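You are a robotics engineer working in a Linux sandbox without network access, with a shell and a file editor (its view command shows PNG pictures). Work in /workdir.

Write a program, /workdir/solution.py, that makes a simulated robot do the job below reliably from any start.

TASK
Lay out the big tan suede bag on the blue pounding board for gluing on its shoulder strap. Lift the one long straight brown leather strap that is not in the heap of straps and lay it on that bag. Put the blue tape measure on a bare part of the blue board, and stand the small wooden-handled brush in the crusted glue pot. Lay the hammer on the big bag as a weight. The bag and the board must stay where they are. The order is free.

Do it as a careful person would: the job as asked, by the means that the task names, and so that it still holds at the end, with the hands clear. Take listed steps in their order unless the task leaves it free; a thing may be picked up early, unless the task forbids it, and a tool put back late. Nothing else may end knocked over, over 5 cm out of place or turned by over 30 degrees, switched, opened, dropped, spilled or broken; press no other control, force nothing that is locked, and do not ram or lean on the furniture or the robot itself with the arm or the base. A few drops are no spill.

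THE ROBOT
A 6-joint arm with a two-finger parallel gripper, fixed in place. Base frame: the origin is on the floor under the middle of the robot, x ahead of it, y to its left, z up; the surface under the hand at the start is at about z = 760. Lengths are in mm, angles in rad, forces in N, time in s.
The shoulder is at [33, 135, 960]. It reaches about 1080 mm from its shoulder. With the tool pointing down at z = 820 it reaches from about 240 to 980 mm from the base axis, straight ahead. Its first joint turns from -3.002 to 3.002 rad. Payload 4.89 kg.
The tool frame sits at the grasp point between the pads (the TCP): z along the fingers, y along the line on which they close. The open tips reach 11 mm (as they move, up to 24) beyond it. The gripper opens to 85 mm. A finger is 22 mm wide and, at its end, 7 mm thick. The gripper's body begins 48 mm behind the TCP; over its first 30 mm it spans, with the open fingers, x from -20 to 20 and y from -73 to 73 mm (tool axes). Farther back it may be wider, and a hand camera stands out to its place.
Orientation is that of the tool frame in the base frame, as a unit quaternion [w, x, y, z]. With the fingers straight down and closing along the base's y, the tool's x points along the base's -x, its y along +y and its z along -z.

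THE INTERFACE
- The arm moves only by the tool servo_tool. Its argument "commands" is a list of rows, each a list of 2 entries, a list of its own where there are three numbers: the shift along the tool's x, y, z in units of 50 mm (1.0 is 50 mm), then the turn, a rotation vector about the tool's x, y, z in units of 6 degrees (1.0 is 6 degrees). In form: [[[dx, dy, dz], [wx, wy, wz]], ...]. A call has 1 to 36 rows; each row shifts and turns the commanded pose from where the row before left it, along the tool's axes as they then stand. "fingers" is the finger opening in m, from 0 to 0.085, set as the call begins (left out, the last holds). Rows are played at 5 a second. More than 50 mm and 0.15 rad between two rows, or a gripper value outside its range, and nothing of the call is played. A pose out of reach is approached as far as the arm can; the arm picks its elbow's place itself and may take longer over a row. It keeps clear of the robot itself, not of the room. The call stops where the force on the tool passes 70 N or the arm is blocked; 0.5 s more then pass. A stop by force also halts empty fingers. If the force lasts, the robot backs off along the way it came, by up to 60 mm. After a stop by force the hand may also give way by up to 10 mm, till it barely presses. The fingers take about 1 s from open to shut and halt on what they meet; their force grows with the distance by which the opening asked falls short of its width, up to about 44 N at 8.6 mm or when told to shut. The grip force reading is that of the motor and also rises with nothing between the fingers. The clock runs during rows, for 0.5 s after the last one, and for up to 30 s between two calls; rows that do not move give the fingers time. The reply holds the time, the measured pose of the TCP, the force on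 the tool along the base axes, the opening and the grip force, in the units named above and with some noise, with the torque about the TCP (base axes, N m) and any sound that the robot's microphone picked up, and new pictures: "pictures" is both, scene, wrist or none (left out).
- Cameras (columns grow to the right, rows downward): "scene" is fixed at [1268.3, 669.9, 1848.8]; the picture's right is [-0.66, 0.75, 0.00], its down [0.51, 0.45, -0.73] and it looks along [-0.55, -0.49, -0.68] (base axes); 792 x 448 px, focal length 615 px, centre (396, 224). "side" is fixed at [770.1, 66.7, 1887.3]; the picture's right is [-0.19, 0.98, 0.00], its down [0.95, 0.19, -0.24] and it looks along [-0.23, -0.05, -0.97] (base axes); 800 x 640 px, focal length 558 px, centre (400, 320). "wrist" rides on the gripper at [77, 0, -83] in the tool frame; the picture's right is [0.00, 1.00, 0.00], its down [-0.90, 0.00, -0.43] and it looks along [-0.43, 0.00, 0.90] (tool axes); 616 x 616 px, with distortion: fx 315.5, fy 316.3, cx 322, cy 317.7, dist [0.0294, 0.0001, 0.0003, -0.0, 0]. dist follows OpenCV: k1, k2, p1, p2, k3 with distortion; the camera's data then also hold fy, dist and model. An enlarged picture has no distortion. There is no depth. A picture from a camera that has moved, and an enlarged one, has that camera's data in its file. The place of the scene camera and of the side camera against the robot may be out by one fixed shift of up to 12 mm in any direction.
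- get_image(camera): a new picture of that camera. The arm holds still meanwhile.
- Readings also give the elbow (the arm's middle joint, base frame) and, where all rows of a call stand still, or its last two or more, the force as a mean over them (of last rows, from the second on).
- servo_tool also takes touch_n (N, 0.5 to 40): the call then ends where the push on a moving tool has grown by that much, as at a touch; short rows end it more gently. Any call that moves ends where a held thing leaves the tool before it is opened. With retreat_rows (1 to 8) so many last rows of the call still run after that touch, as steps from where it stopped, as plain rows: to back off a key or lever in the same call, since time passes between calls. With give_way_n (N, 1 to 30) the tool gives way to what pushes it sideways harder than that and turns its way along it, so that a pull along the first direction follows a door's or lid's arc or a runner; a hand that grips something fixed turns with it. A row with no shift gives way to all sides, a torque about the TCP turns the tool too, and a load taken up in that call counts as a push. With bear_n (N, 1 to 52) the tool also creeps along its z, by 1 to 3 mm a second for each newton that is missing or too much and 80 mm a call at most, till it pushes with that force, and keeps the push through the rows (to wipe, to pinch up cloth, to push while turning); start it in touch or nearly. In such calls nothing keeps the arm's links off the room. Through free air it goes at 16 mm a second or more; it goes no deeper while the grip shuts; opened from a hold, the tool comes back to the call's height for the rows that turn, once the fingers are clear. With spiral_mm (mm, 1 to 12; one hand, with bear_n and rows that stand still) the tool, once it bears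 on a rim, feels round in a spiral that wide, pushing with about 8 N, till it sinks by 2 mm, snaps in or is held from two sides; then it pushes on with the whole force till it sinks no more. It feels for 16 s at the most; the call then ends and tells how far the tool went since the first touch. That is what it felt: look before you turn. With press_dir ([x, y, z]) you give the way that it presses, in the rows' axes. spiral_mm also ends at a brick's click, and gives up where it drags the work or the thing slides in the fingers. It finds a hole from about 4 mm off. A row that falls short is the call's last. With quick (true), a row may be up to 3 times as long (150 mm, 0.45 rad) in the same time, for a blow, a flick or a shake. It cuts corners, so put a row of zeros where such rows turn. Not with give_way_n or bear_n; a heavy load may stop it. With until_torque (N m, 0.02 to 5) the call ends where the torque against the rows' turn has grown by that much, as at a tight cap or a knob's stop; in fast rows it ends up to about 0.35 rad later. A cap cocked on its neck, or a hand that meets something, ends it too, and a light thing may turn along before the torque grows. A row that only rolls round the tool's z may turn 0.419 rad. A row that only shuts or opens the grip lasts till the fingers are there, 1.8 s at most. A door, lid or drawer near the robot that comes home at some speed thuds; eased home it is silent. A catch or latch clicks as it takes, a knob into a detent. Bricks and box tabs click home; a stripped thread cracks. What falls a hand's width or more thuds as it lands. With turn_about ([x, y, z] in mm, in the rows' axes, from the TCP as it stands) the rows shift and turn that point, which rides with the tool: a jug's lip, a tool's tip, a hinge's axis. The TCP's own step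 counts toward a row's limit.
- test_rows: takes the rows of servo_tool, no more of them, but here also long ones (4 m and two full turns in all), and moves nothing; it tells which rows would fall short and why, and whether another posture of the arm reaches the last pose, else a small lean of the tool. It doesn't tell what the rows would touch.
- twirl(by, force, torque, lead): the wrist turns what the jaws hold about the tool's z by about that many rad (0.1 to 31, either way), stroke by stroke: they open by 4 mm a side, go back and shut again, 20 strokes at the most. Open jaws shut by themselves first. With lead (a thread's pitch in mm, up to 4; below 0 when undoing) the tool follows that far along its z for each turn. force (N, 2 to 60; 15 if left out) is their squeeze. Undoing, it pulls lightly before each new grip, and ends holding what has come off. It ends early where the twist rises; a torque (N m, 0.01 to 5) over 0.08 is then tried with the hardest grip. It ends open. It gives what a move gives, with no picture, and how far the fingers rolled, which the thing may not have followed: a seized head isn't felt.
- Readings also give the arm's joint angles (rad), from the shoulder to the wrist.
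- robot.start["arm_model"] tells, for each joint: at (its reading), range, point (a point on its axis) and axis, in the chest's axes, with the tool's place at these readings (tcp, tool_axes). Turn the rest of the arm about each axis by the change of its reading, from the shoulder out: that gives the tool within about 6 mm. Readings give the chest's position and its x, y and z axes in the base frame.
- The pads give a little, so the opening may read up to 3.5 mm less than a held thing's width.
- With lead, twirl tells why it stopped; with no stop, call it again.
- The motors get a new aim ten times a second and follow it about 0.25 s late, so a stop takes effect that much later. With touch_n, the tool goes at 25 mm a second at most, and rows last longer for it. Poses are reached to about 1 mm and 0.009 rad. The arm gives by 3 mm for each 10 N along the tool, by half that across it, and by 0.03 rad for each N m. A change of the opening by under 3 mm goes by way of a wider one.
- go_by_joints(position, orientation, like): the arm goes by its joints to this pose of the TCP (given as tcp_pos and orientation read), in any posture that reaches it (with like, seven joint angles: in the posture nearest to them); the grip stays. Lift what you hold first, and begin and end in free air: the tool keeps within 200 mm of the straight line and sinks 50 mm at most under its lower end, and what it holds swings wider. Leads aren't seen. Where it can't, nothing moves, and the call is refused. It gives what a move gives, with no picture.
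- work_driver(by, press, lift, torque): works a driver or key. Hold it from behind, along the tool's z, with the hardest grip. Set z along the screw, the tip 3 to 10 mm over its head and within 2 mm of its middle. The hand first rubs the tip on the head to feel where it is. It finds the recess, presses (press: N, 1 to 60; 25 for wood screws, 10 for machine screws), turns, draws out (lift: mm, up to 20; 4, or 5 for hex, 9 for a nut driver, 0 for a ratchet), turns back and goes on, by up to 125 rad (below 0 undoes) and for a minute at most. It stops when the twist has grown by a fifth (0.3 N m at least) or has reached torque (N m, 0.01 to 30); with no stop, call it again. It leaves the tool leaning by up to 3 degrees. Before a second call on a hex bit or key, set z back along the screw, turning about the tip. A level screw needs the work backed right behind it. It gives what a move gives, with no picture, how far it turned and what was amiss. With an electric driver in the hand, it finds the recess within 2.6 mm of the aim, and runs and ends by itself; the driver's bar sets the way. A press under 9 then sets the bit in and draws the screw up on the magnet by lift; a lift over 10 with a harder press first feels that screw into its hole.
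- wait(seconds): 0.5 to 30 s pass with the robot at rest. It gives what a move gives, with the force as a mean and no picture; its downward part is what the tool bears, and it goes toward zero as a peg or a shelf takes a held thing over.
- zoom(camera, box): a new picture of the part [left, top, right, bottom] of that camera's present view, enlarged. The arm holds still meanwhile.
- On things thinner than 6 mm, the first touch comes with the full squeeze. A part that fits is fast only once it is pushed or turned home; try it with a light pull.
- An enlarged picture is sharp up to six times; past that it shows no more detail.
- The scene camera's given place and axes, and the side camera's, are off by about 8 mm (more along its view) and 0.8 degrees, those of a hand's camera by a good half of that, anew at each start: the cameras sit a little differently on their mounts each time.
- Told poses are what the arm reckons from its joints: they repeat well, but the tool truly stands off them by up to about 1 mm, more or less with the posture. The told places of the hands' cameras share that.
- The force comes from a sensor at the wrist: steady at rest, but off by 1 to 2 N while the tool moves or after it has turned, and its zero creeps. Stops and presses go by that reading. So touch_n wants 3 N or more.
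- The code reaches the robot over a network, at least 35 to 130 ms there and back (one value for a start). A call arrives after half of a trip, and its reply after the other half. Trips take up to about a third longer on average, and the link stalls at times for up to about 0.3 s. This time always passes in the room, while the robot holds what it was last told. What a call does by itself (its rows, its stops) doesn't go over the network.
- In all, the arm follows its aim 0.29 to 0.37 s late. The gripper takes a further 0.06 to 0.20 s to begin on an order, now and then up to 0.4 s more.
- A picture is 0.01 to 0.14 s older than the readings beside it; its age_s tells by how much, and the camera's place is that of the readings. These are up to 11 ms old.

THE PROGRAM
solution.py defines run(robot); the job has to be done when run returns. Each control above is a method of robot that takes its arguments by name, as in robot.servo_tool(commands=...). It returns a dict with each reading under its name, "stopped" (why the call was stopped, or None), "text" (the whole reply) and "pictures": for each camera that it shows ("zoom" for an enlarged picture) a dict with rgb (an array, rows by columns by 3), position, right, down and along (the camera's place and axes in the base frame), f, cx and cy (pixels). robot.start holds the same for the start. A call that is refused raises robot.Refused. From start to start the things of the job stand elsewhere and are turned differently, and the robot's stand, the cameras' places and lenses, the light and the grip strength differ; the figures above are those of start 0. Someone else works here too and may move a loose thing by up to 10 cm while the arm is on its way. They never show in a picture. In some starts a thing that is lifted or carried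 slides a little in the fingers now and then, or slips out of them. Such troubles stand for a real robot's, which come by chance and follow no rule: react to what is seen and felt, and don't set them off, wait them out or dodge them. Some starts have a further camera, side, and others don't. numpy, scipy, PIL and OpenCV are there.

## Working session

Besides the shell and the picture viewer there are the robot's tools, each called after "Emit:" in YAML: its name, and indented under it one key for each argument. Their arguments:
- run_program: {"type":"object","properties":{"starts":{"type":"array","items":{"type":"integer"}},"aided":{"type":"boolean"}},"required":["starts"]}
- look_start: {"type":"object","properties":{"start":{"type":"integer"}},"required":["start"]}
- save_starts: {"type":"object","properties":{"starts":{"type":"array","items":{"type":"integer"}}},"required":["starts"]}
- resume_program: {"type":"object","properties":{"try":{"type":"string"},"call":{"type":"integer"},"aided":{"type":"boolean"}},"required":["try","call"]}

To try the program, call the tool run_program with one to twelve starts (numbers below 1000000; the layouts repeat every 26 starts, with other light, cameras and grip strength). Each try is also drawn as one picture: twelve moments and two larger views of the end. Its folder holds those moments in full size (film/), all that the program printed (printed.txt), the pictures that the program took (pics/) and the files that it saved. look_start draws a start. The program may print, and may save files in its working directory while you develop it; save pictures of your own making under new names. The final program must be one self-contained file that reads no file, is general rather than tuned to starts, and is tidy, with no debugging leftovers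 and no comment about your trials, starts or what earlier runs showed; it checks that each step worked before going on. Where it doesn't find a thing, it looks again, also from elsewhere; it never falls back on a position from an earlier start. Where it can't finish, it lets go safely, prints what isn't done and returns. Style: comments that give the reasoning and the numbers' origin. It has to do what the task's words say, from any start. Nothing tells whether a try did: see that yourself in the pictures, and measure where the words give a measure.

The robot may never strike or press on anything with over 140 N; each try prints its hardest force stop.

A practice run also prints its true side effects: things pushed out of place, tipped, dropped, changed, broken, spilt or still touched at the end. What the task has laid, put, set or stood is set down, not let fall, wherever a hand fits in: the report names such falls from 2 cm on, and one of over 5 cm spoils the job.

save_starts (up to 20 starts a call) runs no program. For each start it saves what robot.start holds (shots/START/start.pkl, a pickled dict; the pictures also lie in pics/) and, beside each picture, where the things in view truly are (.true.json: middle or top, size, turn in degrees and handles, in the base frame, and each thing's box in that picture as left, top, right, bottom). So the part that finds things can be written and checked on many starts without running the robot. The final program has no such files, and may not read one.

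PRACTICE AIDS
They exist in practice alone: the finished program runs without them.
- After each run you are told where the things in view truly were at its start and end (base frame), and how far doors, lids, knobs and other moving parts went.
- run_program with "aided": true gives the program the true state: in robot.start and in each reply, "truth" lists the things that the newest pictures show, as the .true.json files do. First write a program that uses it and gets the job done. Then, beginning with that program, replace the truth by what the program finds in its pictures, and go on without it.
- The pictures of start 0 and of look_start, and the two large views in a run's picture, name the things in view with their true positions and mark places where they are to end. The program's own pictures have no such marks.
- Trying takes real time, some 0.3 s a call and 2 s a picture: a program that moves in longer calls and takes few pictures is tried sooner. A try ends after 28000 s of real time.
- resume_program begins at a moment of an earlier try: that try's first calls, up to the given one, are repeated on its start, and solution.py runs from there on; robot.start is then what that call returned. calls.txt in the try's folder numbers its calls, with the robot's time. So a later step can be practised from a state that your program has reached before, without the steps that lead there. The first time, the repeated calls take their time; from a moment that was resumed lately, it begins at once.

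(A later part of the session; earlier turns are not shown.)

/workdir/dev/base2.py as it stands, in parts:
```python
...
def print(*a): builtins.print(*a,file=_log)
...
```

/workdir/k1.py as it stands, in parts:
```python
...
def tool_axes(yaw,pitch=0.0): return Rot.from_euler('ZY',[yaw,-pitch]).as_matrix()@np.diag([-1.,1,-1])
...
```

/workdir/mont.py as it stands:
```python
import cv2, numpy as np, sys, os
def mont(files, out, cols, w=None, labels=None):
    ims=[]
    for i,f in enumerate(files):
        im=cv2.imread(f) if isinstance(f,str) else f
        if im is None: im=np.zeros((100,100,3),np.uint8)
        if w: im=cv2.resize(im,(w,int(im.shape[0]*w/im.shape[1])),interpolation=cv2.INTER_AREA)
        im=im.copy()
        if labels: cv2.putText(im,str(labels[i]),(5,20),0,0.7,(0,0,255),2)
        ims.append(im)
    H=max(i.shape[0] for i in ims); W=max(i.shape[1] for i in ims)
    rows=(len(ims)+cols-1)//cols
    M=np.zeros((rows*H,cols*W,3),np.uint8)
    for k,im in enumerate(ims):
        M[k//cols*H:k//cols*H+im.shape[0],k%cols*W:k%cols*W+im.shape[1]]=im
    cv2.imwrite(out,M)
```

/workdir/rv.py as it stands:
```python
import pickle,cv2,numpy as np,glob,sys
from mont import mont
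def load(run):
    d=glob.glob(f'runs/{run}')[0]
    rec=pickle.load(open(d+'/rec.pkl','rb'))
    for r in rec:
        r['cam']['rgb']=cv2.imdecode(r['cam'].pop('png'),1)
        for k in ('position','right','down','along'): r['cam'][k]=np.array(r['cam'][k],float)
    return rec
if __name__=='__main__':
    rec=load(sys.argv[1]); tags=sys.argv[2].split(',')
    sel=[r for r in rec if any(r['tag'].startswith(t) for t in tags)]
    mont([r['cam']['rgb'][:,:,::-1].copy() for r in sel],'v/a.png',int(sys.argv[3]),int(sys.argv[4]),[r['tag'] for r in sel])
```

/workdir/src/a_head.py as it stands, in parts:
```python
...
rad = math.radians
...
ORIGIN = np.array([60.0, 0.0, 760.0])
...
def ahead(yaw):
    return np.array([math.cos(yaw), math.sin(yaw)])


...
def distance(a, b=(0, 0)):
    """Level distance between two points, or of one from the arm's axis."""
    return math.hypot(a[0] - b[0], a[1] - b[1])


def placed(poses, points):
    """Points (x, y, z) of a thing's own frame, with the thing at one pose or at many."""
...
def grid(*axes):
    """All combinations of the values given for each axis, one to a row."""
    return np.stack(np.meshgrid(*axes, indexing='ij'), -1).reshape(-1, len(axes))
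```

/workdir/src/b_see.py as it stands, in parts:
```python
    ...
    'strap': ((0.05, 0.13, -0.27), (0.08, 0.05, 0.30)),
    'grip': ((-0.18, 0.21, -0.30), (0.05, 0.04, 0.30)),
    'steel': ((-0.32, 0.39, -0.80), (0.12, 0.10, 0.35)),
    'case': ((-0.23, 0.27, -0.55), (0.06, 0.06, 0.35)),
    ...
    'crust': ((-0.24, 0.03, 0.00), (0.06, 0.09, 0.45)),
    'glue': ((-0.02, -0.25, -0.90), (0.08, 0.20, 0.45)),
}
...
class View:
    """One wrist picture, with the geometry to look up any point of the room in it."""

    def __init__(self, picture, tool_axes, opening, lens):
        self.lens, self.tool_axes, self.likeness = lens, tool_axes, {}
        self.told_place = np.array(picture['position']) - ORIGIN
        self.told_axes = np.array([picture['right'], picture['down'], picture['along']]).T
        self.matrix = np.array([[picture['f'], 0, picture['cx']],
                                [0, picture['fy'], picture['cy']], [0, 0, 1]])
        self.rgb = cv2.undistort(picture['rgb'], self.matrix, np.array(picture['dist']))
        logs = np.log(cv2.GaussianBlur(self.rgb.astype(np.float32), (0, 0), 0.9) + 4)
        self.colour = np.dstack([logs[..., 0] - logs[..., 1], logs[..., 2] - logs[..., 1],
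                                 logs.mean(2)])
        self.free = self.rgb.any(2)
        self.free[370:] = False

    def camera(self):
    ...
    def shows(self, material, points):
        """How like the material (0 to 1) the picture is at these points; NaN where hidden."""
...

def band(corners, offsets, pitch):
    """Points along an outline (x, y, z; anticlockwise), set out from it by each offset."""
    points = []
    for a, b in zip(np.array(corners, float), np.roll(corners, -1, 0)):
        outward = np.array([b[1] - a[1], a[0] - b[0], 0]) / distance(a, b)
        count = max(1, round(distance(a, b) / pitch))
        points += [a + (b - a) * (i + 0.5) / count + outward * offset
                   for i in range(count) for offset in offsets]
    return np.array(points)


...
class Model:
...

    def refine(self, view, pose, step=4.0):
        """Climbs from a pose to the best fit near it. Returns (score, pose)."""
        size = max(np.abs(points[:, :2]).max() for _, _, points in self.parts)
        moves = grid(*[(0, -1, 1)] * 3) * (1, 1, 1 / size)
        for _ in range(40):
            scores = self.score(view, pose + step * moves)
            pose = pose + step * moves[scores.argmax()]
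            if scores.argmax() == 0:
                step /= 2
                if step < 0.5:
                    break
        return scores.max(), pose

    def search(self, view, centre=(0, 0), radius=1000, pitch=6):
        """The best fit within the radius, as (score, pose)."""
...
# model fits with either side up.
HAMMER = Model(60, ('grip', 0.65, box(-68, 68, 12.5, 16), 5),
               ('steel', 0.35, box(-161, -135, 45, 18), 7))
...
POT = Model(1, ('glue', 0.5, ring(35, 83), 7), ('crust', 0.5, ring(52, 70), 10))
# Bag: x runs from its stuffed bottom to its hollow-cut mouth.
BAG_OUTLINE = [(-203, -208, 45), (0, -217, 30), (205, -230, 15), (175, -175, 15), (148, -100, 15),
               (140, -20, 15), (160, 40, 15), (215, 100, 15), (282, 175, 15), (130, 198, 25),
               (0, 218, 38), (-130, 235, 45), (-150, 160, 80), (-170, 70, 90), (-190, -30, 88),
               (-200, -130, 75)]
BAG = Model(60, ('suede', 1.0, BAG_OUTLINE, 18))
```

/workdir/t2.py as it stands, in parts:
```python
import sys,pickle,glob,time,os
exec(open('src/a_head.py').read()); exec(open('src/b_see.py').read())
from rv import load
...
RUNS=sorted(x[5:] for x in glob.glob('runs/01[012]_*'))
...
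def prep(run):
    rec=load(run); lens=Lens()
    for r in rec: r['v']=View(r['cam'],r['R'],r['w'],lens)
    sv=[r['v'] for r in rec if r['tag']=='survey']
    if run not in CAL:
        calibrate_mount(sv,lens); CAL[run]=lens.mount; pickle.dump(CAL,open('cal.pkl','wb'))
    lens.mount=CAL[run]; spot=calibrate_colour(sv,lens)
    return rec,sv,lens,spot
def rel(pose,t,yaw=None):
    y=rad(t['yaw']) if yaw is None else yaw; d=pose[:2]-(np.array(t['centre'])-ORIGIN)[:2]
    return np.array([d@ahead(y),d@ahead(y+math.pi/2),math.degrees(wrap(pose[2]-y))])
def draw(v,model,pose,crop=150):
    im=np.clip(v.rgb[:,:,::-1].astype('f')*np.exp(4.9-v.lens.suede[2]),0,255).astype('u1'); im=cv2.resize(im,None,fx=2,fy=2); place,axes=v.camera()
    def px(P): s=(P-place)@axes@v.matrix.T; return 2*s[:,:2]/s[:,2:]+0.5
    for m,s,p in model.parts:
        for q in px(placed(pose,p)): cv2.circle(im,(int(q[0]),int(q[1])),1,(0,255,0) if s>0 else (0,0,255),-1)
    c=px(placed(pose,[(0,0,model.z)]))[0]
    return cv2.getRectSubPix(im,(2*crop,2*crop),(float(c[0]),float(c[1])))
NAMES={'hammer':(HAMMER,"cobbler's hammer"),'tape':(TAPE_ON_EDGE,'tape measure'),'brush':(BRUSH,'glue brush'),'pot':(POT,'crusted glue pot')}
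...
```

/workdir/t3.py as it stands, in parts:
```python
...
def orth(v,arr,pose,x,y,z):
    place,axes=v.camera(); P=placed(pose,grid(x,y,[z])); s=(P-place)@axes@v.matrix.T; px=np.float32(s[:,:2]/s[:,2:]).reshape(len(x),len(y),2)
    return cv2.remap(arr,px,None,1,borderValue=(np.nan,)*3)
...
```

View /workdir/v/a.png

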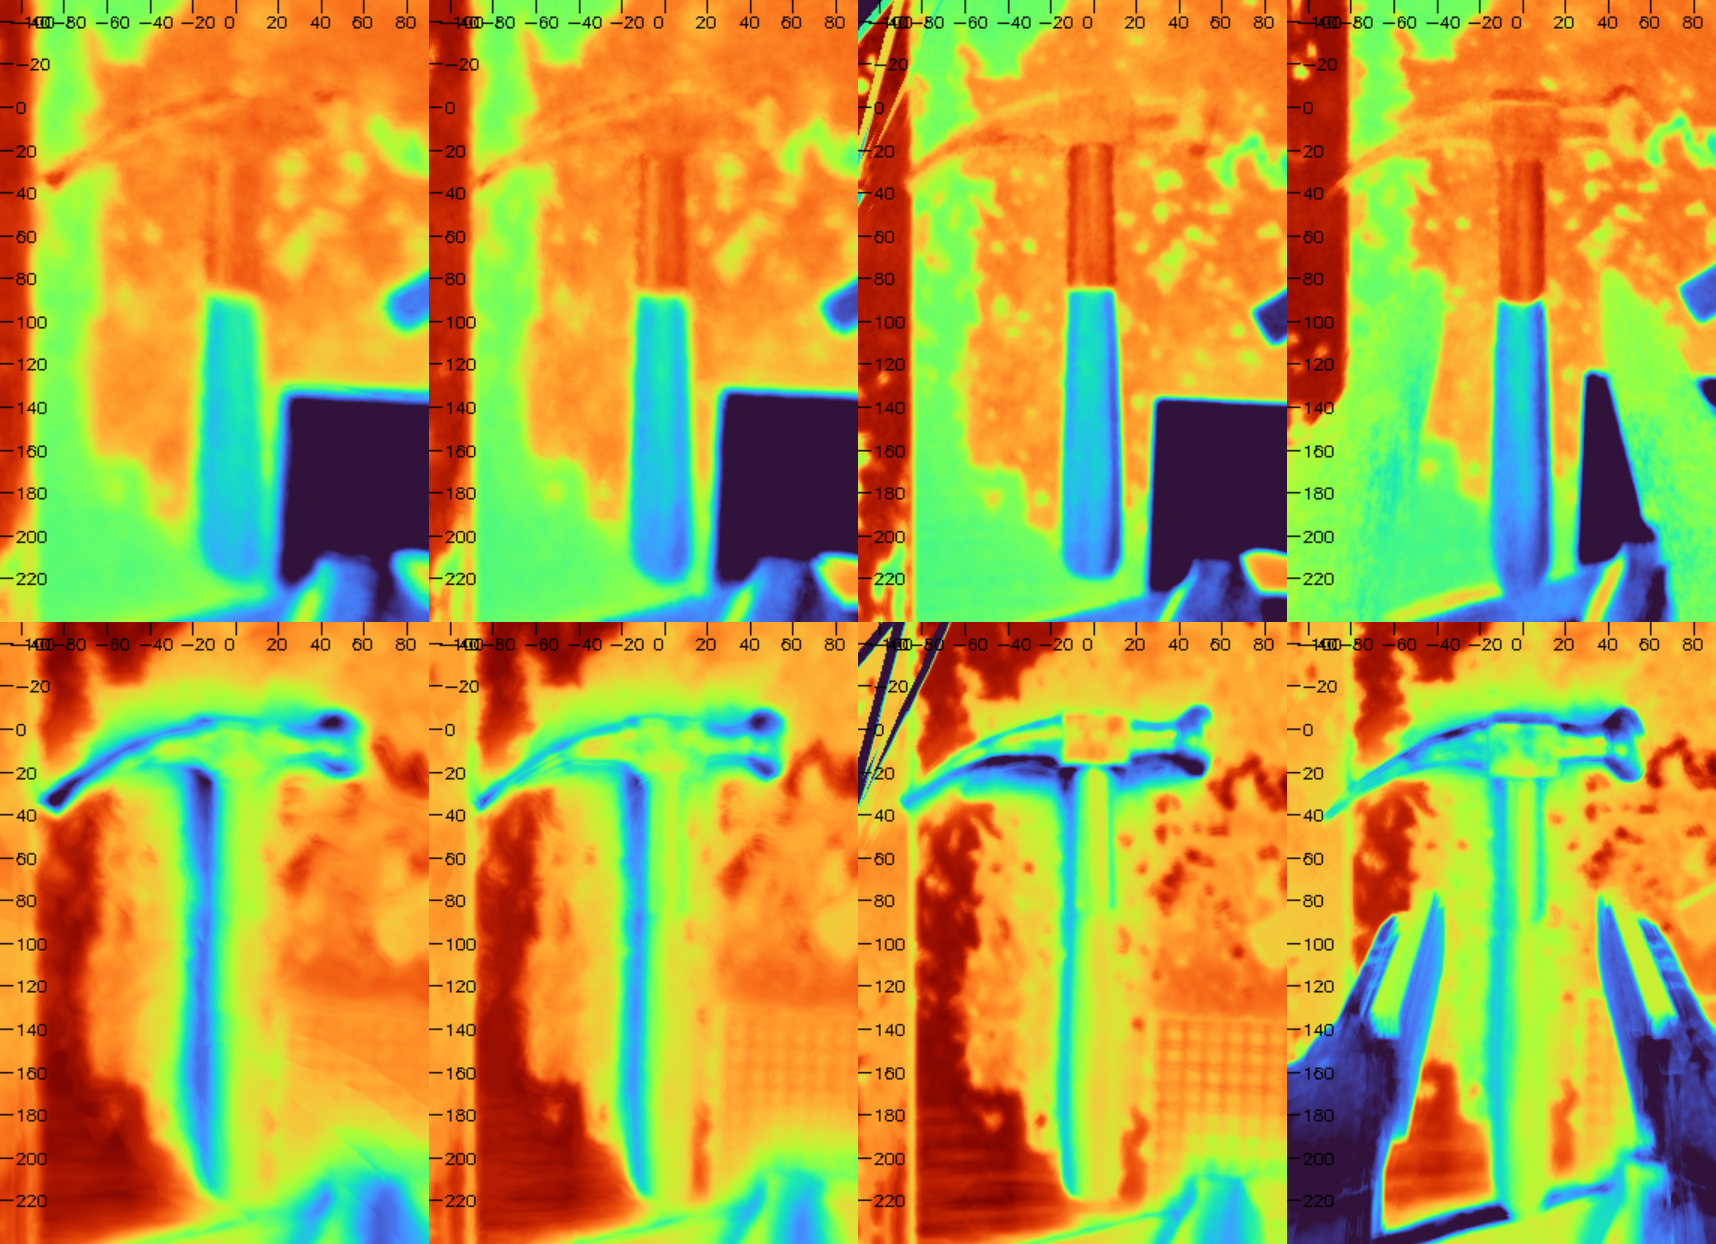

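```bash
cd /workdir; python3 - <<'E'
s=open('src/b_see.py').read()
s=s.replace("""        self.free = self.rgb.any(2)
        self.free[370:] = False
""","""        self.free = (cv2.erode(self.rgb.max(2), np.ones((5, 5))) > 0) & self.past_fingers(tool, opening)

    def past_fingers(self, tool, opening):
        \"\"\"The pixels that look past the finger tips (tool z 24, x within 11) or between the pads.\"\"\"
        rows, columns = np.indices(self.rgb.shape[:2])
        rays = np.dstack([columns, rows, np.ones_like(rows)]) @ (
            self.tool_axes.T @ self.told_axes @ np.linalg.inv(self.matrix)).T
        eye = (self.told_place - tool) @ self.tool_axes
        x, y = (eye[:2] + rays[..., :2] / rays[..., 2:] * (27 - eye[2])).transpose(2, 0, 1)
        return (x > 19) | ((x > -50) & (np.abs(y) < opening / 2 - 5))
""").replace("def __init__(self, picture, tool_axes, opening, lens):","def __init__(self, picture, tool, tool_axes, opening, lens):")
a=s.index("def band("); b=s.index("    def refine(")
s=s[:a]+'''def beside(line, offsets, pitch):
    """Points along a line of (x, y, z), set out to its right by each offset."""
    points = []
    for a, b in zip(np.array(line[:-1], float), np.array(line[1:], float)):
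        right = np.array([b[1] - a[1], a[0] - b[0], 0]) / distance(a, b)
        count = max(1, round(distance(a, b) / pitch))
        points += [a + (b - a) * (i + 0.5) / count + right * offset
                   for i in range(count) for offset in offsets]
    return np.array(points)


def closed(*corners):
    return [*corners, corners[0]]


def box(x0, x1, half_width, z):
    return closed((x0, -half_width, z), (x1, -half_width, z), (x1, half_width, z), (x0, half_width, z))


def ring(radius, z):
    return closed(*[(*radius * ahead(i * math.pi / 8), z) for i in range(16)])


class Model:
    """A thing as patches of colour. It fits where the picture shows each patch's material just
    inside the patch's outline and not outside it, which asks nothing of the ground it lies on.
    A patch is (material, share of the score, anticlockwise outline, how far to look inside,
    how far outside); the first patch covers the origin. turns is how many headings to try."""

    def __init__(self, turns, *patches):
        self.turns, self.material, self.z = turns, patches[0][0], np.mean(patches[0][2], 0)[2]
        self.patches = [(material, share, beside(outline, (-0.4 * inside, -inside), 1.5 * inside),
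                         beside(outline, (outside - 0.6 * inside, outside), 1.5 * inside))
                        for material, share, outline, inside, outside in patches]
        self.size = max(np.abs(outer[:, :2]).max() for *_, outer in self.patches)

    def score(self, view, poses, most=999):
        """0 for no fit to 1 for a perfect one, from at most so many points of each patch."""
        total, in_sight = 0.0, 0.0
        for material, share, inner, outer in self.patches:
            some = np.linspace(0, len(inner) - 1, min(most, len(inner))).astype(int)
            contrast = (view.shows(material, placed(poses, inner[some]))
                        - view.shows(material, placed(poses, outer[some])))
            seen = np.isfinite(contrast).mean(1)
            # Averaging the roots favours a fit of all patches over a perfect fit of one.
            total = total + share * np.sqrt(seen * np.nan_to_num(contrast).mean(1).clip(0))
            in_sight = in_sight + share * seen
        return (total / np.maximum(in_sight, 0.75)) ** 2

'''+s[b:]
s=s.replace("""        size = max(np.abs(points[:, :2]).max() for _, _, points in self.parts)
""","").replace("1 / size","1 / self.size")
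a=s.index("HAMMER = "); b=s.index("# Bag: x")
s=s[:a]+'''HAMMER = Model(60, ('grip', 0.5, box(-67, 67, 12, 18), 5, 5),
               ('grip', 0.2, [(-67, 9, 21), (-67, -9, 21)], 4, 4),
               ('steel', 0.3, box(-161, -133, 50, 15), 6, 22))
# Tape measure on its edge: x runs along the case towards the button.
TAPE_ON_EDGE = Model(24, ('case', 0.6, closed((-32, -15, 48), (-12, -16, 63), (17, -16, 60),
                                              (17, 16, 60), (-12, 16, 63), (-32, 15, 48)), 5, 5),
                     ('button', 0.4, box(15, 29, 8, 56), 4, 4))
# Brush: x runs from the butt to the bristles.
BRUSH = Model(60, ('wood', 0.5, box(-53, 53, 6, 6), 3.5, 3.5),
              ('ferrule', 0.25, box(55, 76, 8, 7), 4, 4),
              ('bristle', 0.25, box(77, 102, 8, 6), 4, 4))
POT = Model(1, ('glue', 0.5, ring(35, 83), 7, 7), ('crust', 0.5, ring(47, 83), 8, 50))
'''+s[b:]
s=s.replace("Model(60, ('suede', 1.0, BAG_OUTLINE, 18))","Model(60, ('suede', 1.0, closed(*BAG_OUTLINE), 18, 18))")
s=s.replace("""(205, -230, 15), (175, -175, 15), (148, -100, 15),
               (140, -20, 15), (160, 40, 15), (215, 100, 15), (282, 175, 15)""","""(190, -230, 15), (160, -175, 15), (133, -100, 15),
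               (125, -20, 15), (145, 45, 15), (200, 110, 15), (262, 178, 15)""")
s=s.replace("'grip': ((-0.18, 0.21, -0.30), (0.05, 0.04, 0.30))","'grip': ((-0.18, 0.20, -0.40), (0.06, 0.05, 0.50))").replace("(0.12, 0.10, 0.35))","(0.14, 0.12, 0.45))").replace("(-0.32, 0.39, -0.80)","(-0.32, 0.37, -0.95)")
open('src/b_see.py','w').write(s)
s=open('t2.py').read()
s=s.replace("View(r['cam'],r['R']","View(r['cam'],r['p']-ORIGIN,r['R']").replace("for m,s,p in model.parts:","for s,p in [(1,q[2]) for q in model.patches]+[(-1,q[3]) for q in model.patches]:")
s=s.replace("import sys,","import numpy as np; np.set_printoptions(suppress=True)\nimport sys,")
open('t2.py','w').write(s)
E
time python3 t2.py 1 > t2.txt; for k in bag hammer tape brush pot; do grep "  $k" t2.txt | sed 's/  */ /g'; done
```

```text
 bag 0.85 [-0.9 -2. -0.2] 0.1
 bag 0.56 [-1.7 -1.1 -0.3] 0.0
 bag 0.84 [-1.4 -6.4 -0.4] 0.1
 bag 0.81 [-1.9 -4. -0.3] 0.1
 bag 0.83 [-0.1 -4.2 -0.6] 0.0
 bag 0.8 [-2.5 -1.1 -0.2] 0.1
 bag 0.78 [-2.5 -5.6 -0.5] 0.0
 bag 0.86 [-2. -5.4 -0.4] 0.1
 bag 0.78 [-3.5 -4.9 -0.5] 0.1
 bag 0.78 [ 1.6 -5. -0.6] 0.0
 bag 0.83 [-0.9 -4.5 -0.3] 0.1
 bag 0.74 [-2.1 -8.3 -0.8] 0.1
 bag 0.84 [-0.5 -4.9 -0.4] 0.1
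 bag 0.84 [-1.2 -6.9 -0.4] 0.1
 bag 0.84 [-0.9 -3.3 -0.3] 0.1
 bag 0.81 [-3.4 -6.7 -0.6] 0.1
 bag 0.75 [-1.1 -5.4 -0.5] 0.1
 bag 0.87 [-0. -2.8 -0.6] 0.1
 bag 0.78 [-2.1 -3. -0.4] 0.1
 bag 0.77 [-0.6 -3.3 -0.4] 0.1
 bag 0.85 [-0.3 -4.1 -0.5] 0.1
 bag 0.82 [-1.1 -4.9 -0.4] 0.1
 bag 0.84 [ 0.5 -3.6 -0.4] 0.1
 bag 0.83 [-1.9 -2.6 -0.2] 0.1
 hammer good 0.61 bad 0.36 t1.4 | 0.53 [48. 16.5 0.5] | 0.55 [50. 17.5 0.6]
 hammer good 0.60 bad 0.34 t0.8 | 0.53 [46.5 13. -0.6] | 0.52 [49. 16. 2.5]
 hammer good 0.57 bad 0.35 t0.9 | 0.57 [50.5 16. 0. ] | 0.50 [52. 17.5 0.3]
 hammer good 0.57 bad 0.31 t1.0 | 0.50 [50. 14. 0.5] | 0.47 [51. 14.5 0.3]
 hammer good 0.49 bad 0.33 t0.7 | 0.55 [49.5 14.5 0.2] | 0.56 [49. 16. 1.6]
 hammer good 0.57 bad 0.31 t0.9 | 0.55 [48.5 14.5 0.5] | 0.50 [50.5 15. 0.4]
 hammer good 0.59 bad 0.34 t0.7 | 0.49 [50.5 14.5 0.3] | 0.48 [52. 16. 1.2]
 hammer good 0.52 bad 0.25 t0.7 | 0.53 [51.3 13.8 0.1] | 0.48 [52.7 13.8 0.1]
 hammer good 0.52 bad 0.34 t1.2 | 0.43 [49.5 11.5 -0.5] | 0.45 [50.5 16.5 3.7]
 hammer good 0.54 bad 0.34 t0.7 | 0.51 [50. 16. -1.4] | 0.48 [52. 17. 0.6]
 hammer good 0.61 bad 0.30 t0.9 | 0.53 [50. 15.5 0.1] | 0.51 [51. 14. -0.5]
 hammer good 0.59 bad 0.33 t1.2 | 0.56 [52. 15. -0.1] | 0.59 [53. 14.5 -0.1]
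 hammer good 0.61 bad 0.36 t1.5 | 0.53 [51. 16. 0.2] | 0.53 [53. 16.5 -0.1]
 hammer good 0.58 bad 0.28 t1.3 | 0.54 [49.5 14.5 -0.4] | 0.55 [50. 15.5 0. ]
 hammer good 0.56 bad 0.24 t1.0 | 0.51 [47.4 16.3 1.7] | 0.44 [49.1 15.2 -0.3]
 hammer good 0.60 bad 0.36 t1.3 | 0.55 [49.5 13.5 0.2] | 0.56 [51.5 14. 0.2]
 hammer good 0.53 bad 0.34 t1.0 | 0.56 [49. 16. -0.6] | 0.56 [50. 18. 0.2]
 hammer good 0.46 bad 0.39 t1.4 | 0.59 [48.5 16. -0.2] | 0.56 [50.5 18. 0.6]
 hammer good 0.56 bad 0.32 t1.1 | 0.55 [47. 14. 0.2] | 0.52 [49. 14. 0.]
 hammer good 0.58 bad 0.25 t1.2 | 0.56 [49.5 15.5 0.3] | 0.59 [51.5 16. 0.2]
 hammer good 0.46 bad 0.36 t1.4 | 0.57 [ 47. 16. -179.8] | 0.47 [50. 17. 0.3]
 hammer good 0.55 bad 0.22 t0.9 | 0.57 [50.5 15. 0.3] | 0.55 [52. 14.5 0.2]
 hammer good 0.58 bad 0.36 t1.1 | 0.55 [49.5 16.5 0.2] | 0.53 [52. 17. 0.6]
 hammer good 0.60 bad 0.32 t1.1 | 0.53 [49.5 15. 0.3] | 0.46 [49.5 17.5 3. ]
 tape good 0.50 bad 0.20 t0.9 | 0.64 [ 2.2 -0.4 -0.3] | 0.65 [ 2.5 -1.3 -0.3]
 tape good 0.47 bad 0.16 t0.6 | 0.55 [ 1.4 1.5 -0.3] | 0.51 [ 4.8 1.8 -1.1]
 tape good 0.51 bad 0.18 t0.6 | 0.68 [2. 0. 0.8] | 0.64 [5. 0.5 0.8]
 tape good 0.53 bad 0.17 t0.7 | 0.73 [ 1. 1. -0.2] | 0.67 [1. 0.5 0.5]
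 tape good 0.65 bad 0.19 t0.5 | 0.77 [ 0.5 -1.7 0.3] | 0.64 [ 0.1 -0.7 -0.5]
 tape good 0.57 bad 0.20 t0.7 | 0.65 [ 0.6 -2.4 -0.2] | 0.65 [-1.5 -2.4 0.5]
 tape good 0.62 bad 0.23 t0.5 | 0.70 [2.5 0.5 0.1] | 0.67 [ 0.7 0.2 -0.2]
 tape good 0.65 bad 0.12 t0.6 | 0.76 [ 1.1 1.5 -0.5] | 0.64 [-1.5 1.1 -0.5]
 tape good 0.58 bad 0.13 t0.7 | 0.68 [ 2.4 0.6 -0.8] | 0.62 [ 2.2 0.2 -0.8]
 tape good 0.60 bad 0.16 t0.4 | 0.69 [ 1.3 -2.2 -0.5] | 0.65 [ 3.8 -2.6 -0.5]
 tape good 0.57 bad 0.17 t0.6 | 0.71 [ 1.7 -0.7 0.9] | 0.68 [ 1.6 -0.2 0.1]
 tape good 0.57 bad 0.19 t0.7 | 0.55 [ 1.6 -2.6 -0.5] | 0.59 [ 4.3 -2.5 0.7]
 tape good 0.51 bad 0.19 t0.7 | 0.67 [ 2.7 -0.4 0.5] | 0.63 [ 5.8 -0. -0.2]
 tape good 0.60 bad 0.14 t0.9 | 0.71 [-0. -0.5 -0.2] | 0.65 [-1. 0. 0.5]
 tape good 0.51 bad 0.12 t0.6 | 0.55 [ 0.5 -0.5 2.3] | 0.64 [-2.5 -0.5 0. ]
 tape good 0.59 bad 0.22 t0.8 | 0.69 [ 2.1 -0.2 0.4] | 0.70 [ 2.1 -0.2 0.4]
 tape good 0.52 bad 0.17 t0.7 | 0.69 [ 1. -2. -0.2] | 0.59 [ 1.9 -3. -0.2]
 tape good 0.58 bad 0.22 t0.8 | 0.74 [ 2.1 -1.7 -0.5] | 0.66 [ 0.8 -2.4 0.3]
 tape good 0.66 bad 0.11 t0.7 | 0.77 [ 4. -1.6 -0.2] | 0.74 [ 2.5 -2. -0.5]
 tape good 0.50 bad 0.17 t0.8 | 0.65 [ 0.6 -1. 0.3] | 0.59 [ 4.9 -0.7 1.1]
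 tape good 0.62 bad 0.15 t1.2 | 0.69 [ 2.1 -0.9 -0.9] | 0.66 [ 3.8 -1.3 -1.7]
 tape good 0.62 bad 0.16 t0.7 | 0.76 [ 2. -0.3 0.4] | 0.70 [ 0.4 -0.6 0.4]
 tape good 0.57 bad 0.18 t0.7 | 0.69 [ 1.2 -1.4 -0.3] | 0.65 [ 1.3 -2.4 -0.7]
 tape good 0.57 bad 0.19 t0.7 | 0.69 [ 2.1 0.8 -0.4] | 0.65 [ 1.5 0.4 -0.4]
 brush good 0.74 bad 0.19 t1.3 | 0.78 [-24.7 -0.5 -0.5] | 0.75 [-24.6 1. -0.5]
 brush good 0.60 bad 0.19 t1.2 | 0.81 [-21.6 0.1 -0.2] | 0.81 [-22.2 1.1 -0.4]
 brush good 0.43 bad 0.22 t1.4 | 0.66 [-22.5 1. -0.3] | 0.72 [-22.5 1.5 -0.3]
 brush good 0.72 bad 0.23 t1.0 | 0.81 [-23.2 -1. 0.1] | 0.69 [-23.8 -0.6 0.1]
 brush good 0.70 bad 0.25 t1.0 | 0.78 [-23. 1. -0.5] | 0.77 [-23.5 -0.5 -0.8]
 brush good 0.56 bad 0.21 t1.1 | 0.59 [-21.7 0.6 -0.6] | 0.58 [-22.6 1.7 -0.9]
 brush good 0.57 bad 0.21 t1.0 | 0.65 [-23.6 1.6 -0.3] | 0.60 [-24.8 -0.1 -0. ]
 brush good 0.58 bad 0.18 t1.1 | 0.42 [-22.9 1.4 -0.4] | 0.41 [-21.1 1.8 -0.6]
 brush good 0.53 bad 0.20 t1.3 | 0.65 [-25.5 1.8 -0. ] | 0.67 [-25.9 0.9 0. ]
 brush good 0.74 bad 0.18 t1.1 | 0.77 [-23.4 1.6 -0.3] | 0.74 [-23.8 1.8 -0.3]
 brush good 0.59 bad 0.19 t1.1 | 0.82 [-24. 1.6 0.1] | 0.79 [-25.6 0. 0.1]
 brush good 0.44 bad 0.19 t1.3 | 0.74 [-26. 0.4 0.3] | 0.66 [-26.5 -0.1 0. ]
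 brush good 0.63 bad 0.21 t1.4 | 0.73 [-23.7 1. 0.2] | 0.69 [-23.2 2. -0.1]
 brush good 0.51 bad 0.19 t1.6 | 0.63 [-24.1 0.2 -0.3] | 0.67 [-24. -0.6 -0.3]
 brush good 0.67 bad 0.16 t0.9 | 0.74 [-23.1 2. -0.5] | 0.59 [-24.2 2.3 -0.5]
 brush good 0.71 bad 0.18 t1.3 | 0.73 [-23.5 2.4 -0. ] | 0.78 [-25. 1.5 -0. ]
 brush good 0.58 bad 0.21 t1.3 | 0.66 [-22.5 -0.1 -0.4] | 0.51 [-24.7 -0.5 -0.4]
 brush good 0.73 bad 0.23 t1.9 | 0.79 [-22.6 -0.4 -0.5] | 0.72 [-24.2 0.5 -0.3]
 brush good 0.54 bad 0.23 t1.3 | 0.77 [-22.6 2.9 0. ] | 0.70 [-23.6 2.7 -0.3]
 brush good 0.73 bad 0.18 t1.1 | 0.80 [-23.6 0.3 0. ] | 0.72 [-22.9 0.6 0. ]
 brush good 0.60 bad 0.22 t1.3 | 0.74 [-24.3 -0.2 -0.3] | 0.67 [-26.5 0.4 -0.6]
 brush good 0.55 bad 0.19 t1.2 | 0.76 [-24.5 1.6 0.3] | 0.71 [-24.4 2.1 0.3]
 brush good 0.58 bad 0.21 t1.3 | 0.54 [-23.5 -0.3 -0.6] | 0.63 [-24.4 0. -0.7]
 brush good 0.68 bad 0.19 t1.5 | 0.79 [-22.2 -0.3 -0.2] | 0.77 [-22.6 0.3 -0.5]
 pot good 0.58 bad 0.17 t0.6 | 0.54 [-2.1 2.1 96.5]
 pot good 0.53 bad 0.26 t0.6 | 0.59 [ 0.4 1.5 -37.3]
 pot good 0.47 bad 0.36 t0.8 | 0.53 [ 2. 2. 100.8]
 pot good 0.60 bad 0.22 t0.4 | 0.52 [ 0.2 1. -104.5]
 pot good 0.43 bad 0.06 t0.4 | 0.57 [-1. 0.2 75. ]
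 pot good 0.56 bad 0.18 t0.4 | 0.48 [-0.6 0.9 7.7]
 pot good 0.47 bad 0.23 t0.5 | 0.44 [ 0.7 -0.1 120.4]
 pot good 0.39 bad 0.24 t0.5 | 0.43 [ 1.8 -0.3 27.6]
 pot good 0.52 bad 0.27 t0.4 | 0.50 [-1. -1.5 98.1]
 pot good 0.54 bad 0.35 t0.4 | 0.43 [ -1.9 0.7 165.1]
 pot good 0.54 bad 0.06 t0.5 | 0.57 [ -0.9 -1.3 -60.3]
 pot good 0.44 bad 0.21 t0.5 | 0.55 [ 0.1 2. -172.5]
 pot good 0.55 bad 0.05 t0.9 | 0.59 [ 0.3 1.5 74.9]
 pot good 0.46 bad 0.24 t0.8 | 0.56 [ -1.1 0.1 -148.9]
 pot good 0.45 bad 0.27 t0.4 | 0.35 [ 0. 0. -143.4]
 pot good 0.55 bad 0.34 t0.6 | 0.58 [-0.5 -1. 96.3]
 pot good 0.50 bad 0.32 t0.6 | 0.53 [-1.6 2.7 93.9]
 pot good 0.18 bad 0.28 t0.6 | 0.51 [ -0.1 -1.1 -128.4]
 pot good 0.51 bad 0.28 t0.6 | 0.58 [ 0.4 1.4 -60.2]
 pot good 0.58 bad 0.27 t1.0 | 0.60 [ -1.1 1. 142.6]
 pot good 0.43 bad 0.28 t0.6 | 0.37 [ -0. -0.5 -98.3]
 pot good 0.51 bad 0.11 t0.5 | 0.54 [ 0. 0.7 143.3]
 pot good 0.63 bad 0.29 t0.6 | 0.57 [ -1. -1.2 -149.5]
 pot good 0.56 bad 0.05 t0.6 | 0.56 [ 0.1 -1. -174.5]
real	2m44.144s
user	2m41.524s
sys	0m5.718s
```

```bash
cd /workdir; cat > t4.py <<'E'
from t3 import *
L=[]
for run in ('012_start123','012_start118','011_start111','011_start105'):
    rec,sv,lens,spot=prep(run); c=(np.array(rec[-1]['T']["crusted glue pot"]['centre'])-ORIGIN)[:2]
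    vs=sorted([r['v'] for r in rec if r['tag'] in('survey','pot')],key=lambda v:distance(v.told_place,c))[:3]
    for v in vs:
        g=np.arange(-110,110,1.); v.shows('glue',np.zeros((1,3))); v.shows('crust',np.zeros((1,3)))
        im=orth(v,v.rgb[:,:,::-1].astype('f')*np.exp(4.9-lens.suede[2]),(*c,0),g,g,83)
        lk=orth(v,np.dstack([0*v.likeness['glue'],v.likeness['crust'],v.likeness['glue']]).astype('f')*255,(*c,0),g,g,83)
        col=orth(v,v.colour-np.float32(lens.suede),(*c,0),g,g,83); rr=np.hypot(*np.meshgrid(g,g))
        print(run,round(POT.search(v,c,30)[0],2),[np.nanpercentile(col[(rr>a)&(rr<b)],[15,50,85],axis=0).T.round(2).tolist() for a,b in((0,32),(38,45))])
        L+=[np.uint8(np.nan_to_num(im).clip(0,255)),np.uint8(np.nan_to_num(lk))]
mont(L,'v/a.png',6)
E
python3 t4.py 2>&1 | grep -v Warn
```

```text
012_start123 0.51 [[[-0.08, -0.02, 0.04], [-0.58, -0.33, 0.08], [-1.55, -1.08, -0.79]], [[-0.27, -0.24, -0.22], [0.0, 0.06, 0.22], [-0.18, 0.01, 0.16]]]
012_start123 0.2 [[[-0.05, 0.02, 0.05], [-0.69, -0.54, -0.31], [-1.7, -1.36, -0.84]], [[-0.25, -0.22, -0.2], [0.04, 0.1, 0.21], [-0.07, 0.09, 0.2]]]
012_start123 0.1 [[[-0.05, 0.02, 0.06], [-0.7, -0.56, -0.34], [-1.71, -1.31, -0.73]], [[-0.24, -0.22, -0.2], [0.05, 0.11, 0.21], [-0.04, 0.2, 0.31]]]
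012_start118 0.41 [[[-0.03, 0.01, 0.05], [-0.53, -0.37, -0.22], [-1.66, -1.37, -1.11]], [[-0.29, -0.27, -0.24], [0.0, 0.04, 0.08], [-0.18, 0.03, 0.17]]]
012_start118 0.45 [[[-0.1, -0.01, 0.06], [-0.62, -0.36, 0.11], [-1.64, -1.18, -0.63]], [[-0.27, -0.24, -0.22], [0.01, 0.05, 0.19], [-0.13, 0.07, 0.2]]]
012_start118 0.27 [[[-0.03, 0.01, 0.06], [-0.71, -0.56, -0.29], [-1.79, -1.44, -1.06]], [[-0.28, -0.25, -0.22], [0.0, 0.04, 0.17], [-0.11, 0.09, 0.21]]]
011_start111 0.43 [[[-0.03, 0.0, 0.03], [-0.51, -0.34, -0.23], [-1.6, -1.34, -1.06]], [[-0.29, -0.26, -0.24], [0.0, 0.04, 0.09], [-0.13, 0.06, 0.18]]]
011_start111 0.39 [[[-0.14, -0.04, 0.02], [-0.63, -0.42, 0.24], [-1.63, -1.19, -0.43]], [[-0.31, -0.25, -0.23], [0.01, 0.05, 0.26], [-0.07, 0.06, 0.17]]]
011_start111 0.35 [[[-0.09, -0.0, 0.04], [-0.74, -0.6, -0.17], [-1.8, -1.48, -0.85]], [[-0.32, -0.24, -0.22], [0.02, 0.09, 0.27], [-0.04, 0.08, 0.19]]]
011_start105 0.59 [[[-0.01, 0.01, 0.03], [-0.41, -0.27, -0.18], [-1.38, -1.2, -1.05]], [[-0.25, -0.23, -0.21], [0.02, 0.05, 0.08], [-0.09, 0.04, 0.13]]]
011_start105 0.53 [[[-0.08, -0.03, 0.03], [-0.47, -0.28, 0.09], [-1.4, -1.0, -0.69]], [[-0.28, -0.22, -0.2], [0.02, 0.06, 0.27], [-0.07, 0.04, 0.15]]]
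011_start105 0.42 [[[-0.1, 0.02, 0.05], [-0.53, -0.45, 0.15], [-1.57, -1.25, -0.57]], [[-0.29, -0.22, -0.19], [0.05, 0.12, 0.3], [-0.1, 0.0, 0.09]]]
```

View /workdir/v/a.png

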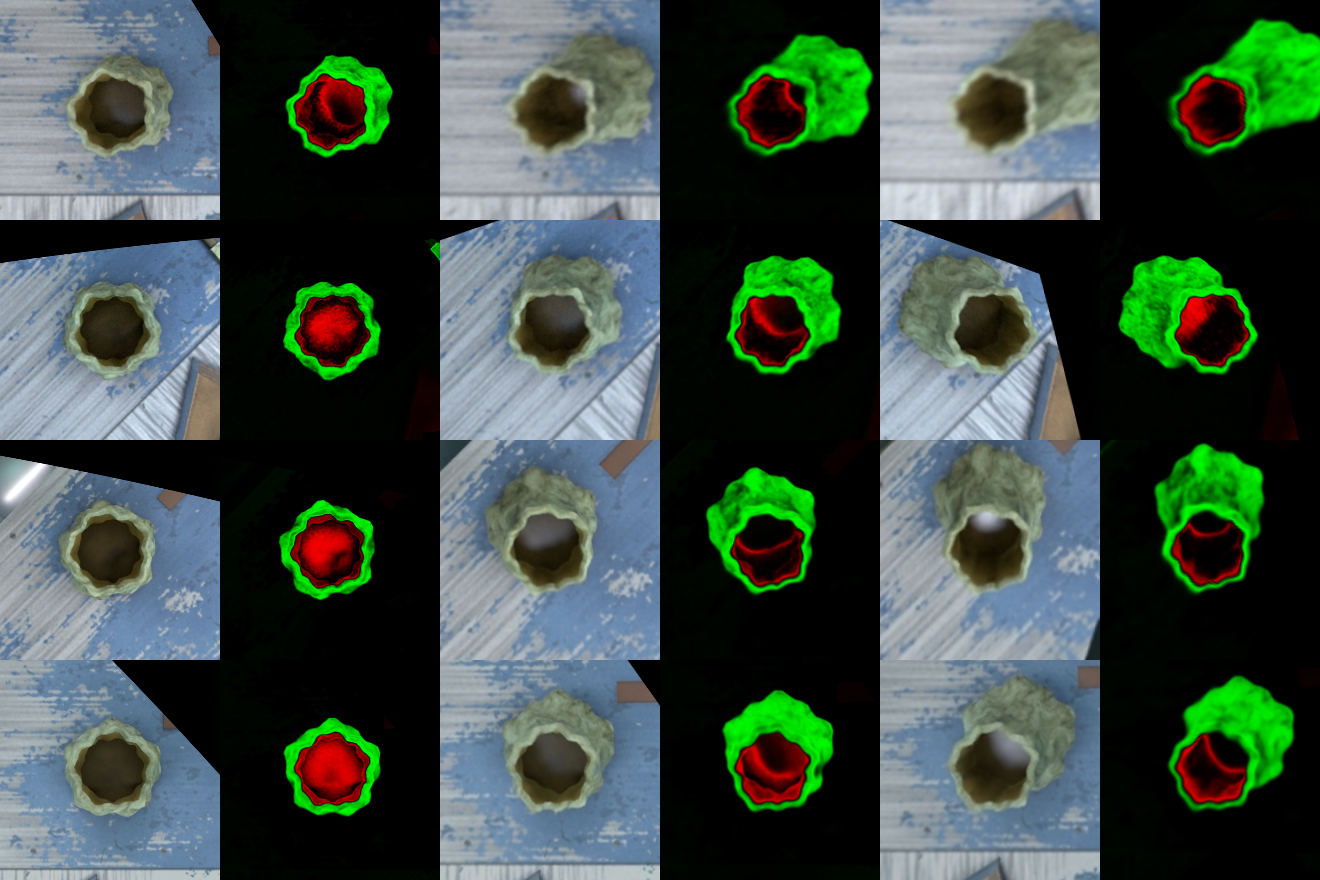

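```bash
cd /workdir; python3 - <<'E'
s=open('src/b_see.py').read()
s=s.replace("'glue': ((-0.02, -0.25, -0.90), (0.08, 0.20, 0.45))","'glue': ((0.00, -0.42, -1.25), (0.08, 0.26, 0.55))")
s=s.replace("    'case':","    'shank': ((-0.37, 0.41, -0.55), (0.10, 0.07, 0.45)),\n    'case':")
s=s.replace("""HAMMER = Model(60, ('grip', 0.5, box(-67, 67, 12, 18), 5, 5),
               ('grip', 0.2, [(-67, 9, 21), (-67, -9, 21)], 4, 4),
               ('steel', 0.3, box(-161, -133, 50, 15), 6, 22))""","""HAMMER = Model(60, ('grip', 0.5, box(-67, 67, 12, 18), 5, 5),
               ('shank', 0.25, [(-67, -8, 21), (-67, 8, 21)], 4, 4),
               ('steel', 0.25, box(-161, -133, 50, 15), 6, 22))""")
s+='''# A short piece of the strap, given by its two edges alone.
STRAP_PIECE = Model(24, ('strap', 0.5, [(-25, -13, 2), (25, -13, 2)], 5, 5),
                    ('strap', 0.5, [(25, 13, 2), (-25, 13, 2)], 5, 5))


def trace_strap(views, pose):
    """Follows a band of leather both ways from a piece of it. Returns poses 20 mm apart."""
    halves = []
    for start in (pose, pose + (0, 0, math.pi)):
        line, good = [start], 1
        while len(line) - good < 5 and len(line) < 45:  # bridges up to 80 mm under other things
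            last = line[-1]
            guesses = grid([0], np.arange(-4, 4.1), rad(3) * np.arange(-7, 8))
            spots = last[:2] + 20 * np.array([ahead(last[2] + turn / 2) for turn in guesses[:, 2]])
            poses = np.c_[spots + guesses[:, 1:2] * ahead(last[2] + math.pi / 2), last[2] + guesses[:, 2]]
            scores = np.max([STRAP_PIECE.score(view, poses) for view in views], 0)
            if scores.max() > 0.3:
                line.append(poses[(scores - 0.3 * np.abs(guesses[:, 2])).argmax()])
                good = len(line)
            else:
                line.append(last + (*20 * ahead(last[2]), 0))
        halves.append(np.array(line[:good]))
    return np.r_[halves[1][:0:-1] - (0, 0, math.pi), halves[0]]
'''
open('src/b_see.py','w').write(s)
E
cat > t5.py <<'E'
from t2 import *
for run in RUNS[6:]:
    rec,sv,lens,spot=prep(run); T=rec[-1]['T']; o=run[-3:]
    for k in ('hammer','pot'):
        m,n=NAMES[k]; off=np.array([(-120,0,0)]) if k=='hammer' else np.zeros((1,3)); ref=(-71,16) if k=='hammer' else (0,0)
        f=lambda p:rel(np.r_[placed(p,off)[0][:2],p[2]],T[n])-(*ref,0)
        F=[m.search(v) for v in sv]; F=[(s,f(p)) for s,p in F if p is not None]
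        good=[s for s,e in F if np.hypot(*e[:2])<40]; bad=[s for s,e in F if np.hypot(*e[:2])>=40]
        o+=f' {k} g{max(good+[0]):.2f} b{max(bad+[0]):.2f}'
        for r in rec:
            if r['tag'].startswith(k):
                s,p=m.search(r['v'],np.array(T[n]['centre'])-ORIGIN,200,4); o+=f' |{s:.2f} {f(p).round(1)[:3 if k=="hammer" else 2]}' if p is not None else ' | none'
    t0=time.time(); F=sorted([STRAP_PIECE.search(v,pitch=12) for v in sv],key=lambda x:-x[0]); c=np.array(T['long shoulder strap']['own_corners'])-ORIGIN; A=(c[0]+c[3])/2; E=(c[1]+c[2])/2
    o+=' strap'
    for s,p in F[:3]:
        l=trace_strap(sv,p); ends=[l[0],l[-1]]; o+=f' {s:.2f} n{len(l)} {min(distance(A,e) for e in ends):.0f},{min(distance(E,e) for e in ends):.0f}'
    print(' '.join(o.split()),round(time.time()-t0,1),flush=True)
E
time python3 t5.py
```

```text
104 hammer g0.62 b0.27 |0.56 [-3.5 0.3 0.3] |0.56 [0.5 0.3 0.3] pot g0.55 b0.02 |0.68 [-1. 1.8] strap 0.68 n32 3,23 0.66 n31 12,26 0.59 n31 11,27 1.2
105 hammer g0.70 b0.23 |0.56 [-3.9 1.9 -2.1] |0.59 [-0.3 -5. 2.9] pot g0.58 b0.00 |0.77 [0.7 1.9] strap 0.70 n32 4,17 0.66 n32 11,8 0.64 n32 12,7 1.3
106 hammer g0.63 b0.27 |0.57 [ 0. 2.9 -1.6] |0.54 [3. 0. 0.5] pot g0.57 b0.19 |0.70 [2. 2.] strap 0.73 n32 9,10 0.58 n32 8,12 0.56 n32 4,14 1.5
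107 hammer g0.65 b0.22 |0.54 [-1.5 -2.2 0.3] |0.51 [ 1.2 -5.6 3.1] pot g0.57 b0.02 |0.76 [-0.3 1.1] strap 0.65 n32 13,6 0.62 n32 6,15 0.54 n32 18,4 1.1
108 hammer g0.54 b0.25 |0.58 [-2. 0.2 -0.6] |0.59 [ 0.2 -5.3 3. ] pot g0.54 b0.08 |0.74 [-1. 0.2] strap 0.64 n31 20,19 0.60 n31 21,17 0.56 n32 13,7 1.1
109 hammer g0.62 b0.32 |0.56 [-3. -3.6 0.8] |0.51 [ 0.5 -1.7 0.3] pot g0.60 b0.27 |0.71 [-0.7 1.4] strap 0.76 n32 9,7 0.69 n31 18,19 0.65 n31 22,16 1.1
110 hammer g0.60 b0.24 |0.54 [-0.5 -1.5 0.3] |0.48 [ 2. -2.1 1. ] pot g0.56 b0.01 |0.66 [ 0.7 -0.1] strap 0.76 n30 42,17 0.76 n30 36,23 0.58 n31 29,9 1.2
111 hammer g0.56 b0.33 |0.56 [ 0.1 -2.2 -0. ] |0.51 [ 2.7 -5. 2.5] pot g0.55 b0.00 |0.69 [ 1.8 -0.3] strap 0.69 n32 3,13 0.67 n32 12,5 0.62 n32 4,12 1.1
112 hammer g0.55 b0.29 |0.47 [-2. -3.5 -0.5] |0.46 [ 1.2 -5.2 3. ] pot g0.58 b0.03 |0.68 [-1.5 -2. ] strap 0.60 n32 11,9 0.59 n32 14,6 0.56 n31 23,14 1.3
113 hammer g0.57 b0.29 |0.54 [-0.5 3.3 -1.6] |0.52 [ 1.7 -2. 2.9] pot g0.60 b0.01 |0.68 [-2.4 0.7] strap 0.58 n31 21,19 0.56 n32 13,7 0.48 n31 13,24 1.1
114 hammer g0.60 b0.24 |0.57 [-1. 2.3 -1.6] |0.55 [ 1.5 -1.2 -0.4] pot g0.60 b0.00 |0.74 [-0.8 -0.6] strap 0.64 n30 27,31 0.55 n31 12,28 0.55 n31 19,18 1.2
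115 hammer g0.61 b0.26 |0.58 [ 0.5 1.3 -1.6] |0.59 [ 3. -1.4 -0.1] pot g0.50 b0.00 |0.69 [0.1 2. ] strap 0.69 n32 14,4 0.65 n32 15,4 0.60 n32 10,11 1.1
116 hammer g0.61 b0.27 |0.56 [-0.4 3. -1.7] |0.56 [3.5 0.1 0.4] pot g0.57 b0.00 |0.72 [0.7 0.9] strap 0.67 n32 13,6 0.66 n31 20,18 0.65 n31 21,17 1.0
117 hammer g0.64 b0.22 |0.56 [-0.9 -4.2 1.8] |0.60 [ 1. -0.7 0.3] pot g0.50 b0.00 |0.74 [-1.1 0.1] strap 0.73 n32 8,11 0.69 n32 4,16 0.68 n32 16,4 1.1
118 hammer g0.54 b0.20 |0.55 [-2.3 -3.3 1.7] |0.47 [-0.4 -4.2 3. ] pot g0.60 b0.13 |0.60 [ 2.1 -3.4] strap 0.60 n31 21,19 0.57 n31 23,14 0.46 n30 25,31 1.2
119 hammer g0.68 b0.29 |0.56 [-0.5 0.3 -1.6] |0.56 [ 1. -4.8 1.6] pot g0.63 b0.00 |0.71 [-0. -1.5] strap 0.64 n32 11,9 0.59 n32 21,2 0.59 n32 21,2 1.1
122 hammer g0.57 b0.31 |0.57 [-1.5 -1.5 0.9] |0.58 [0.5 0.5 0.9] pot g0.54 b0.00 |0.69 [-1.5 2.2] strap 0.68 n31 24,15 0.66 n31 22,17 0.54 n31 19,20 1.3
123 hammer g0.52 b0.29 |0.61 [-2. 1.2 -0.3] |0.58 [1. 0.8 0.3] pot g0.49 b0.00 |0.61 [ 1. -2.3] strap 0.64 n31 14,26 0.54 n31 11,28 0.50 n31 10,26 1.2
124 hammer g0.67 b0.25 |0.57 [-4. -1.5 0. ] |0.57 [-0.9 -4.7 2.2] pot g0.60 b0.02 |0.77 [1.3 1.8] strap 0.66 n32 11,9 0.58 n32 11,7 0.50 n31 29,8 1.4
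125 hammer g0.61 b0.23 |0.59 [-2. 0.7 -0.3] |0.63 [ 2. -0.9 0.4] pot g0.58 b0.01 |0.75 [-1.4 1.4] strap 0.59 n32 14,5 0.55 n32 10,8 0.52 n31 19,19 1.0
126 hammer g0.51 b0.26 |0.59 [-1.5 -2.9 1.1] |0.50 [1. 0.2 0.2] pot g0.56 b0.18 |0.67 [ 0.5 -0.5] strap 0.64 n31 3,34 0.60 n31 9,29 0.57 n31 7,32 1.7
127 hammer g0.66 b0.23 |0.59 [-0.5 1.3 -1.6] |0.59 [ 2.7 -5.3 3. ] pot g0.56 b0.00 |0.71 [-0.7 0.7] strap 0.64 n32 16,4 0.63 n32 13,4 0.59 n31 23,14 1.4
128 hammer g0.61 b0.34 |0.59 [-1. 0.8 -0.2] |0.58 [ 1.1 -2.7 2.7] pot g0.63 b0.01 |0.76 [-1.4 -1.5] strap 0.71 n30 35,18 0.61 n31 16,18 0.58 n30 32,22 1.1
129 hammer g0.63 b0.25 |0.55 [-2. -2. 0.9] |0.51 [ 0.5 -1.7 0.1] pot g0.61 b0.29 |0.70 [ 0.1 -0.5] strap 0.63 n31 7,31 0.62 n31 11,26 0.58 n31 15,23 0.8
real	1m52.246s
user	1m49.826s
sys	0m2.743s
```

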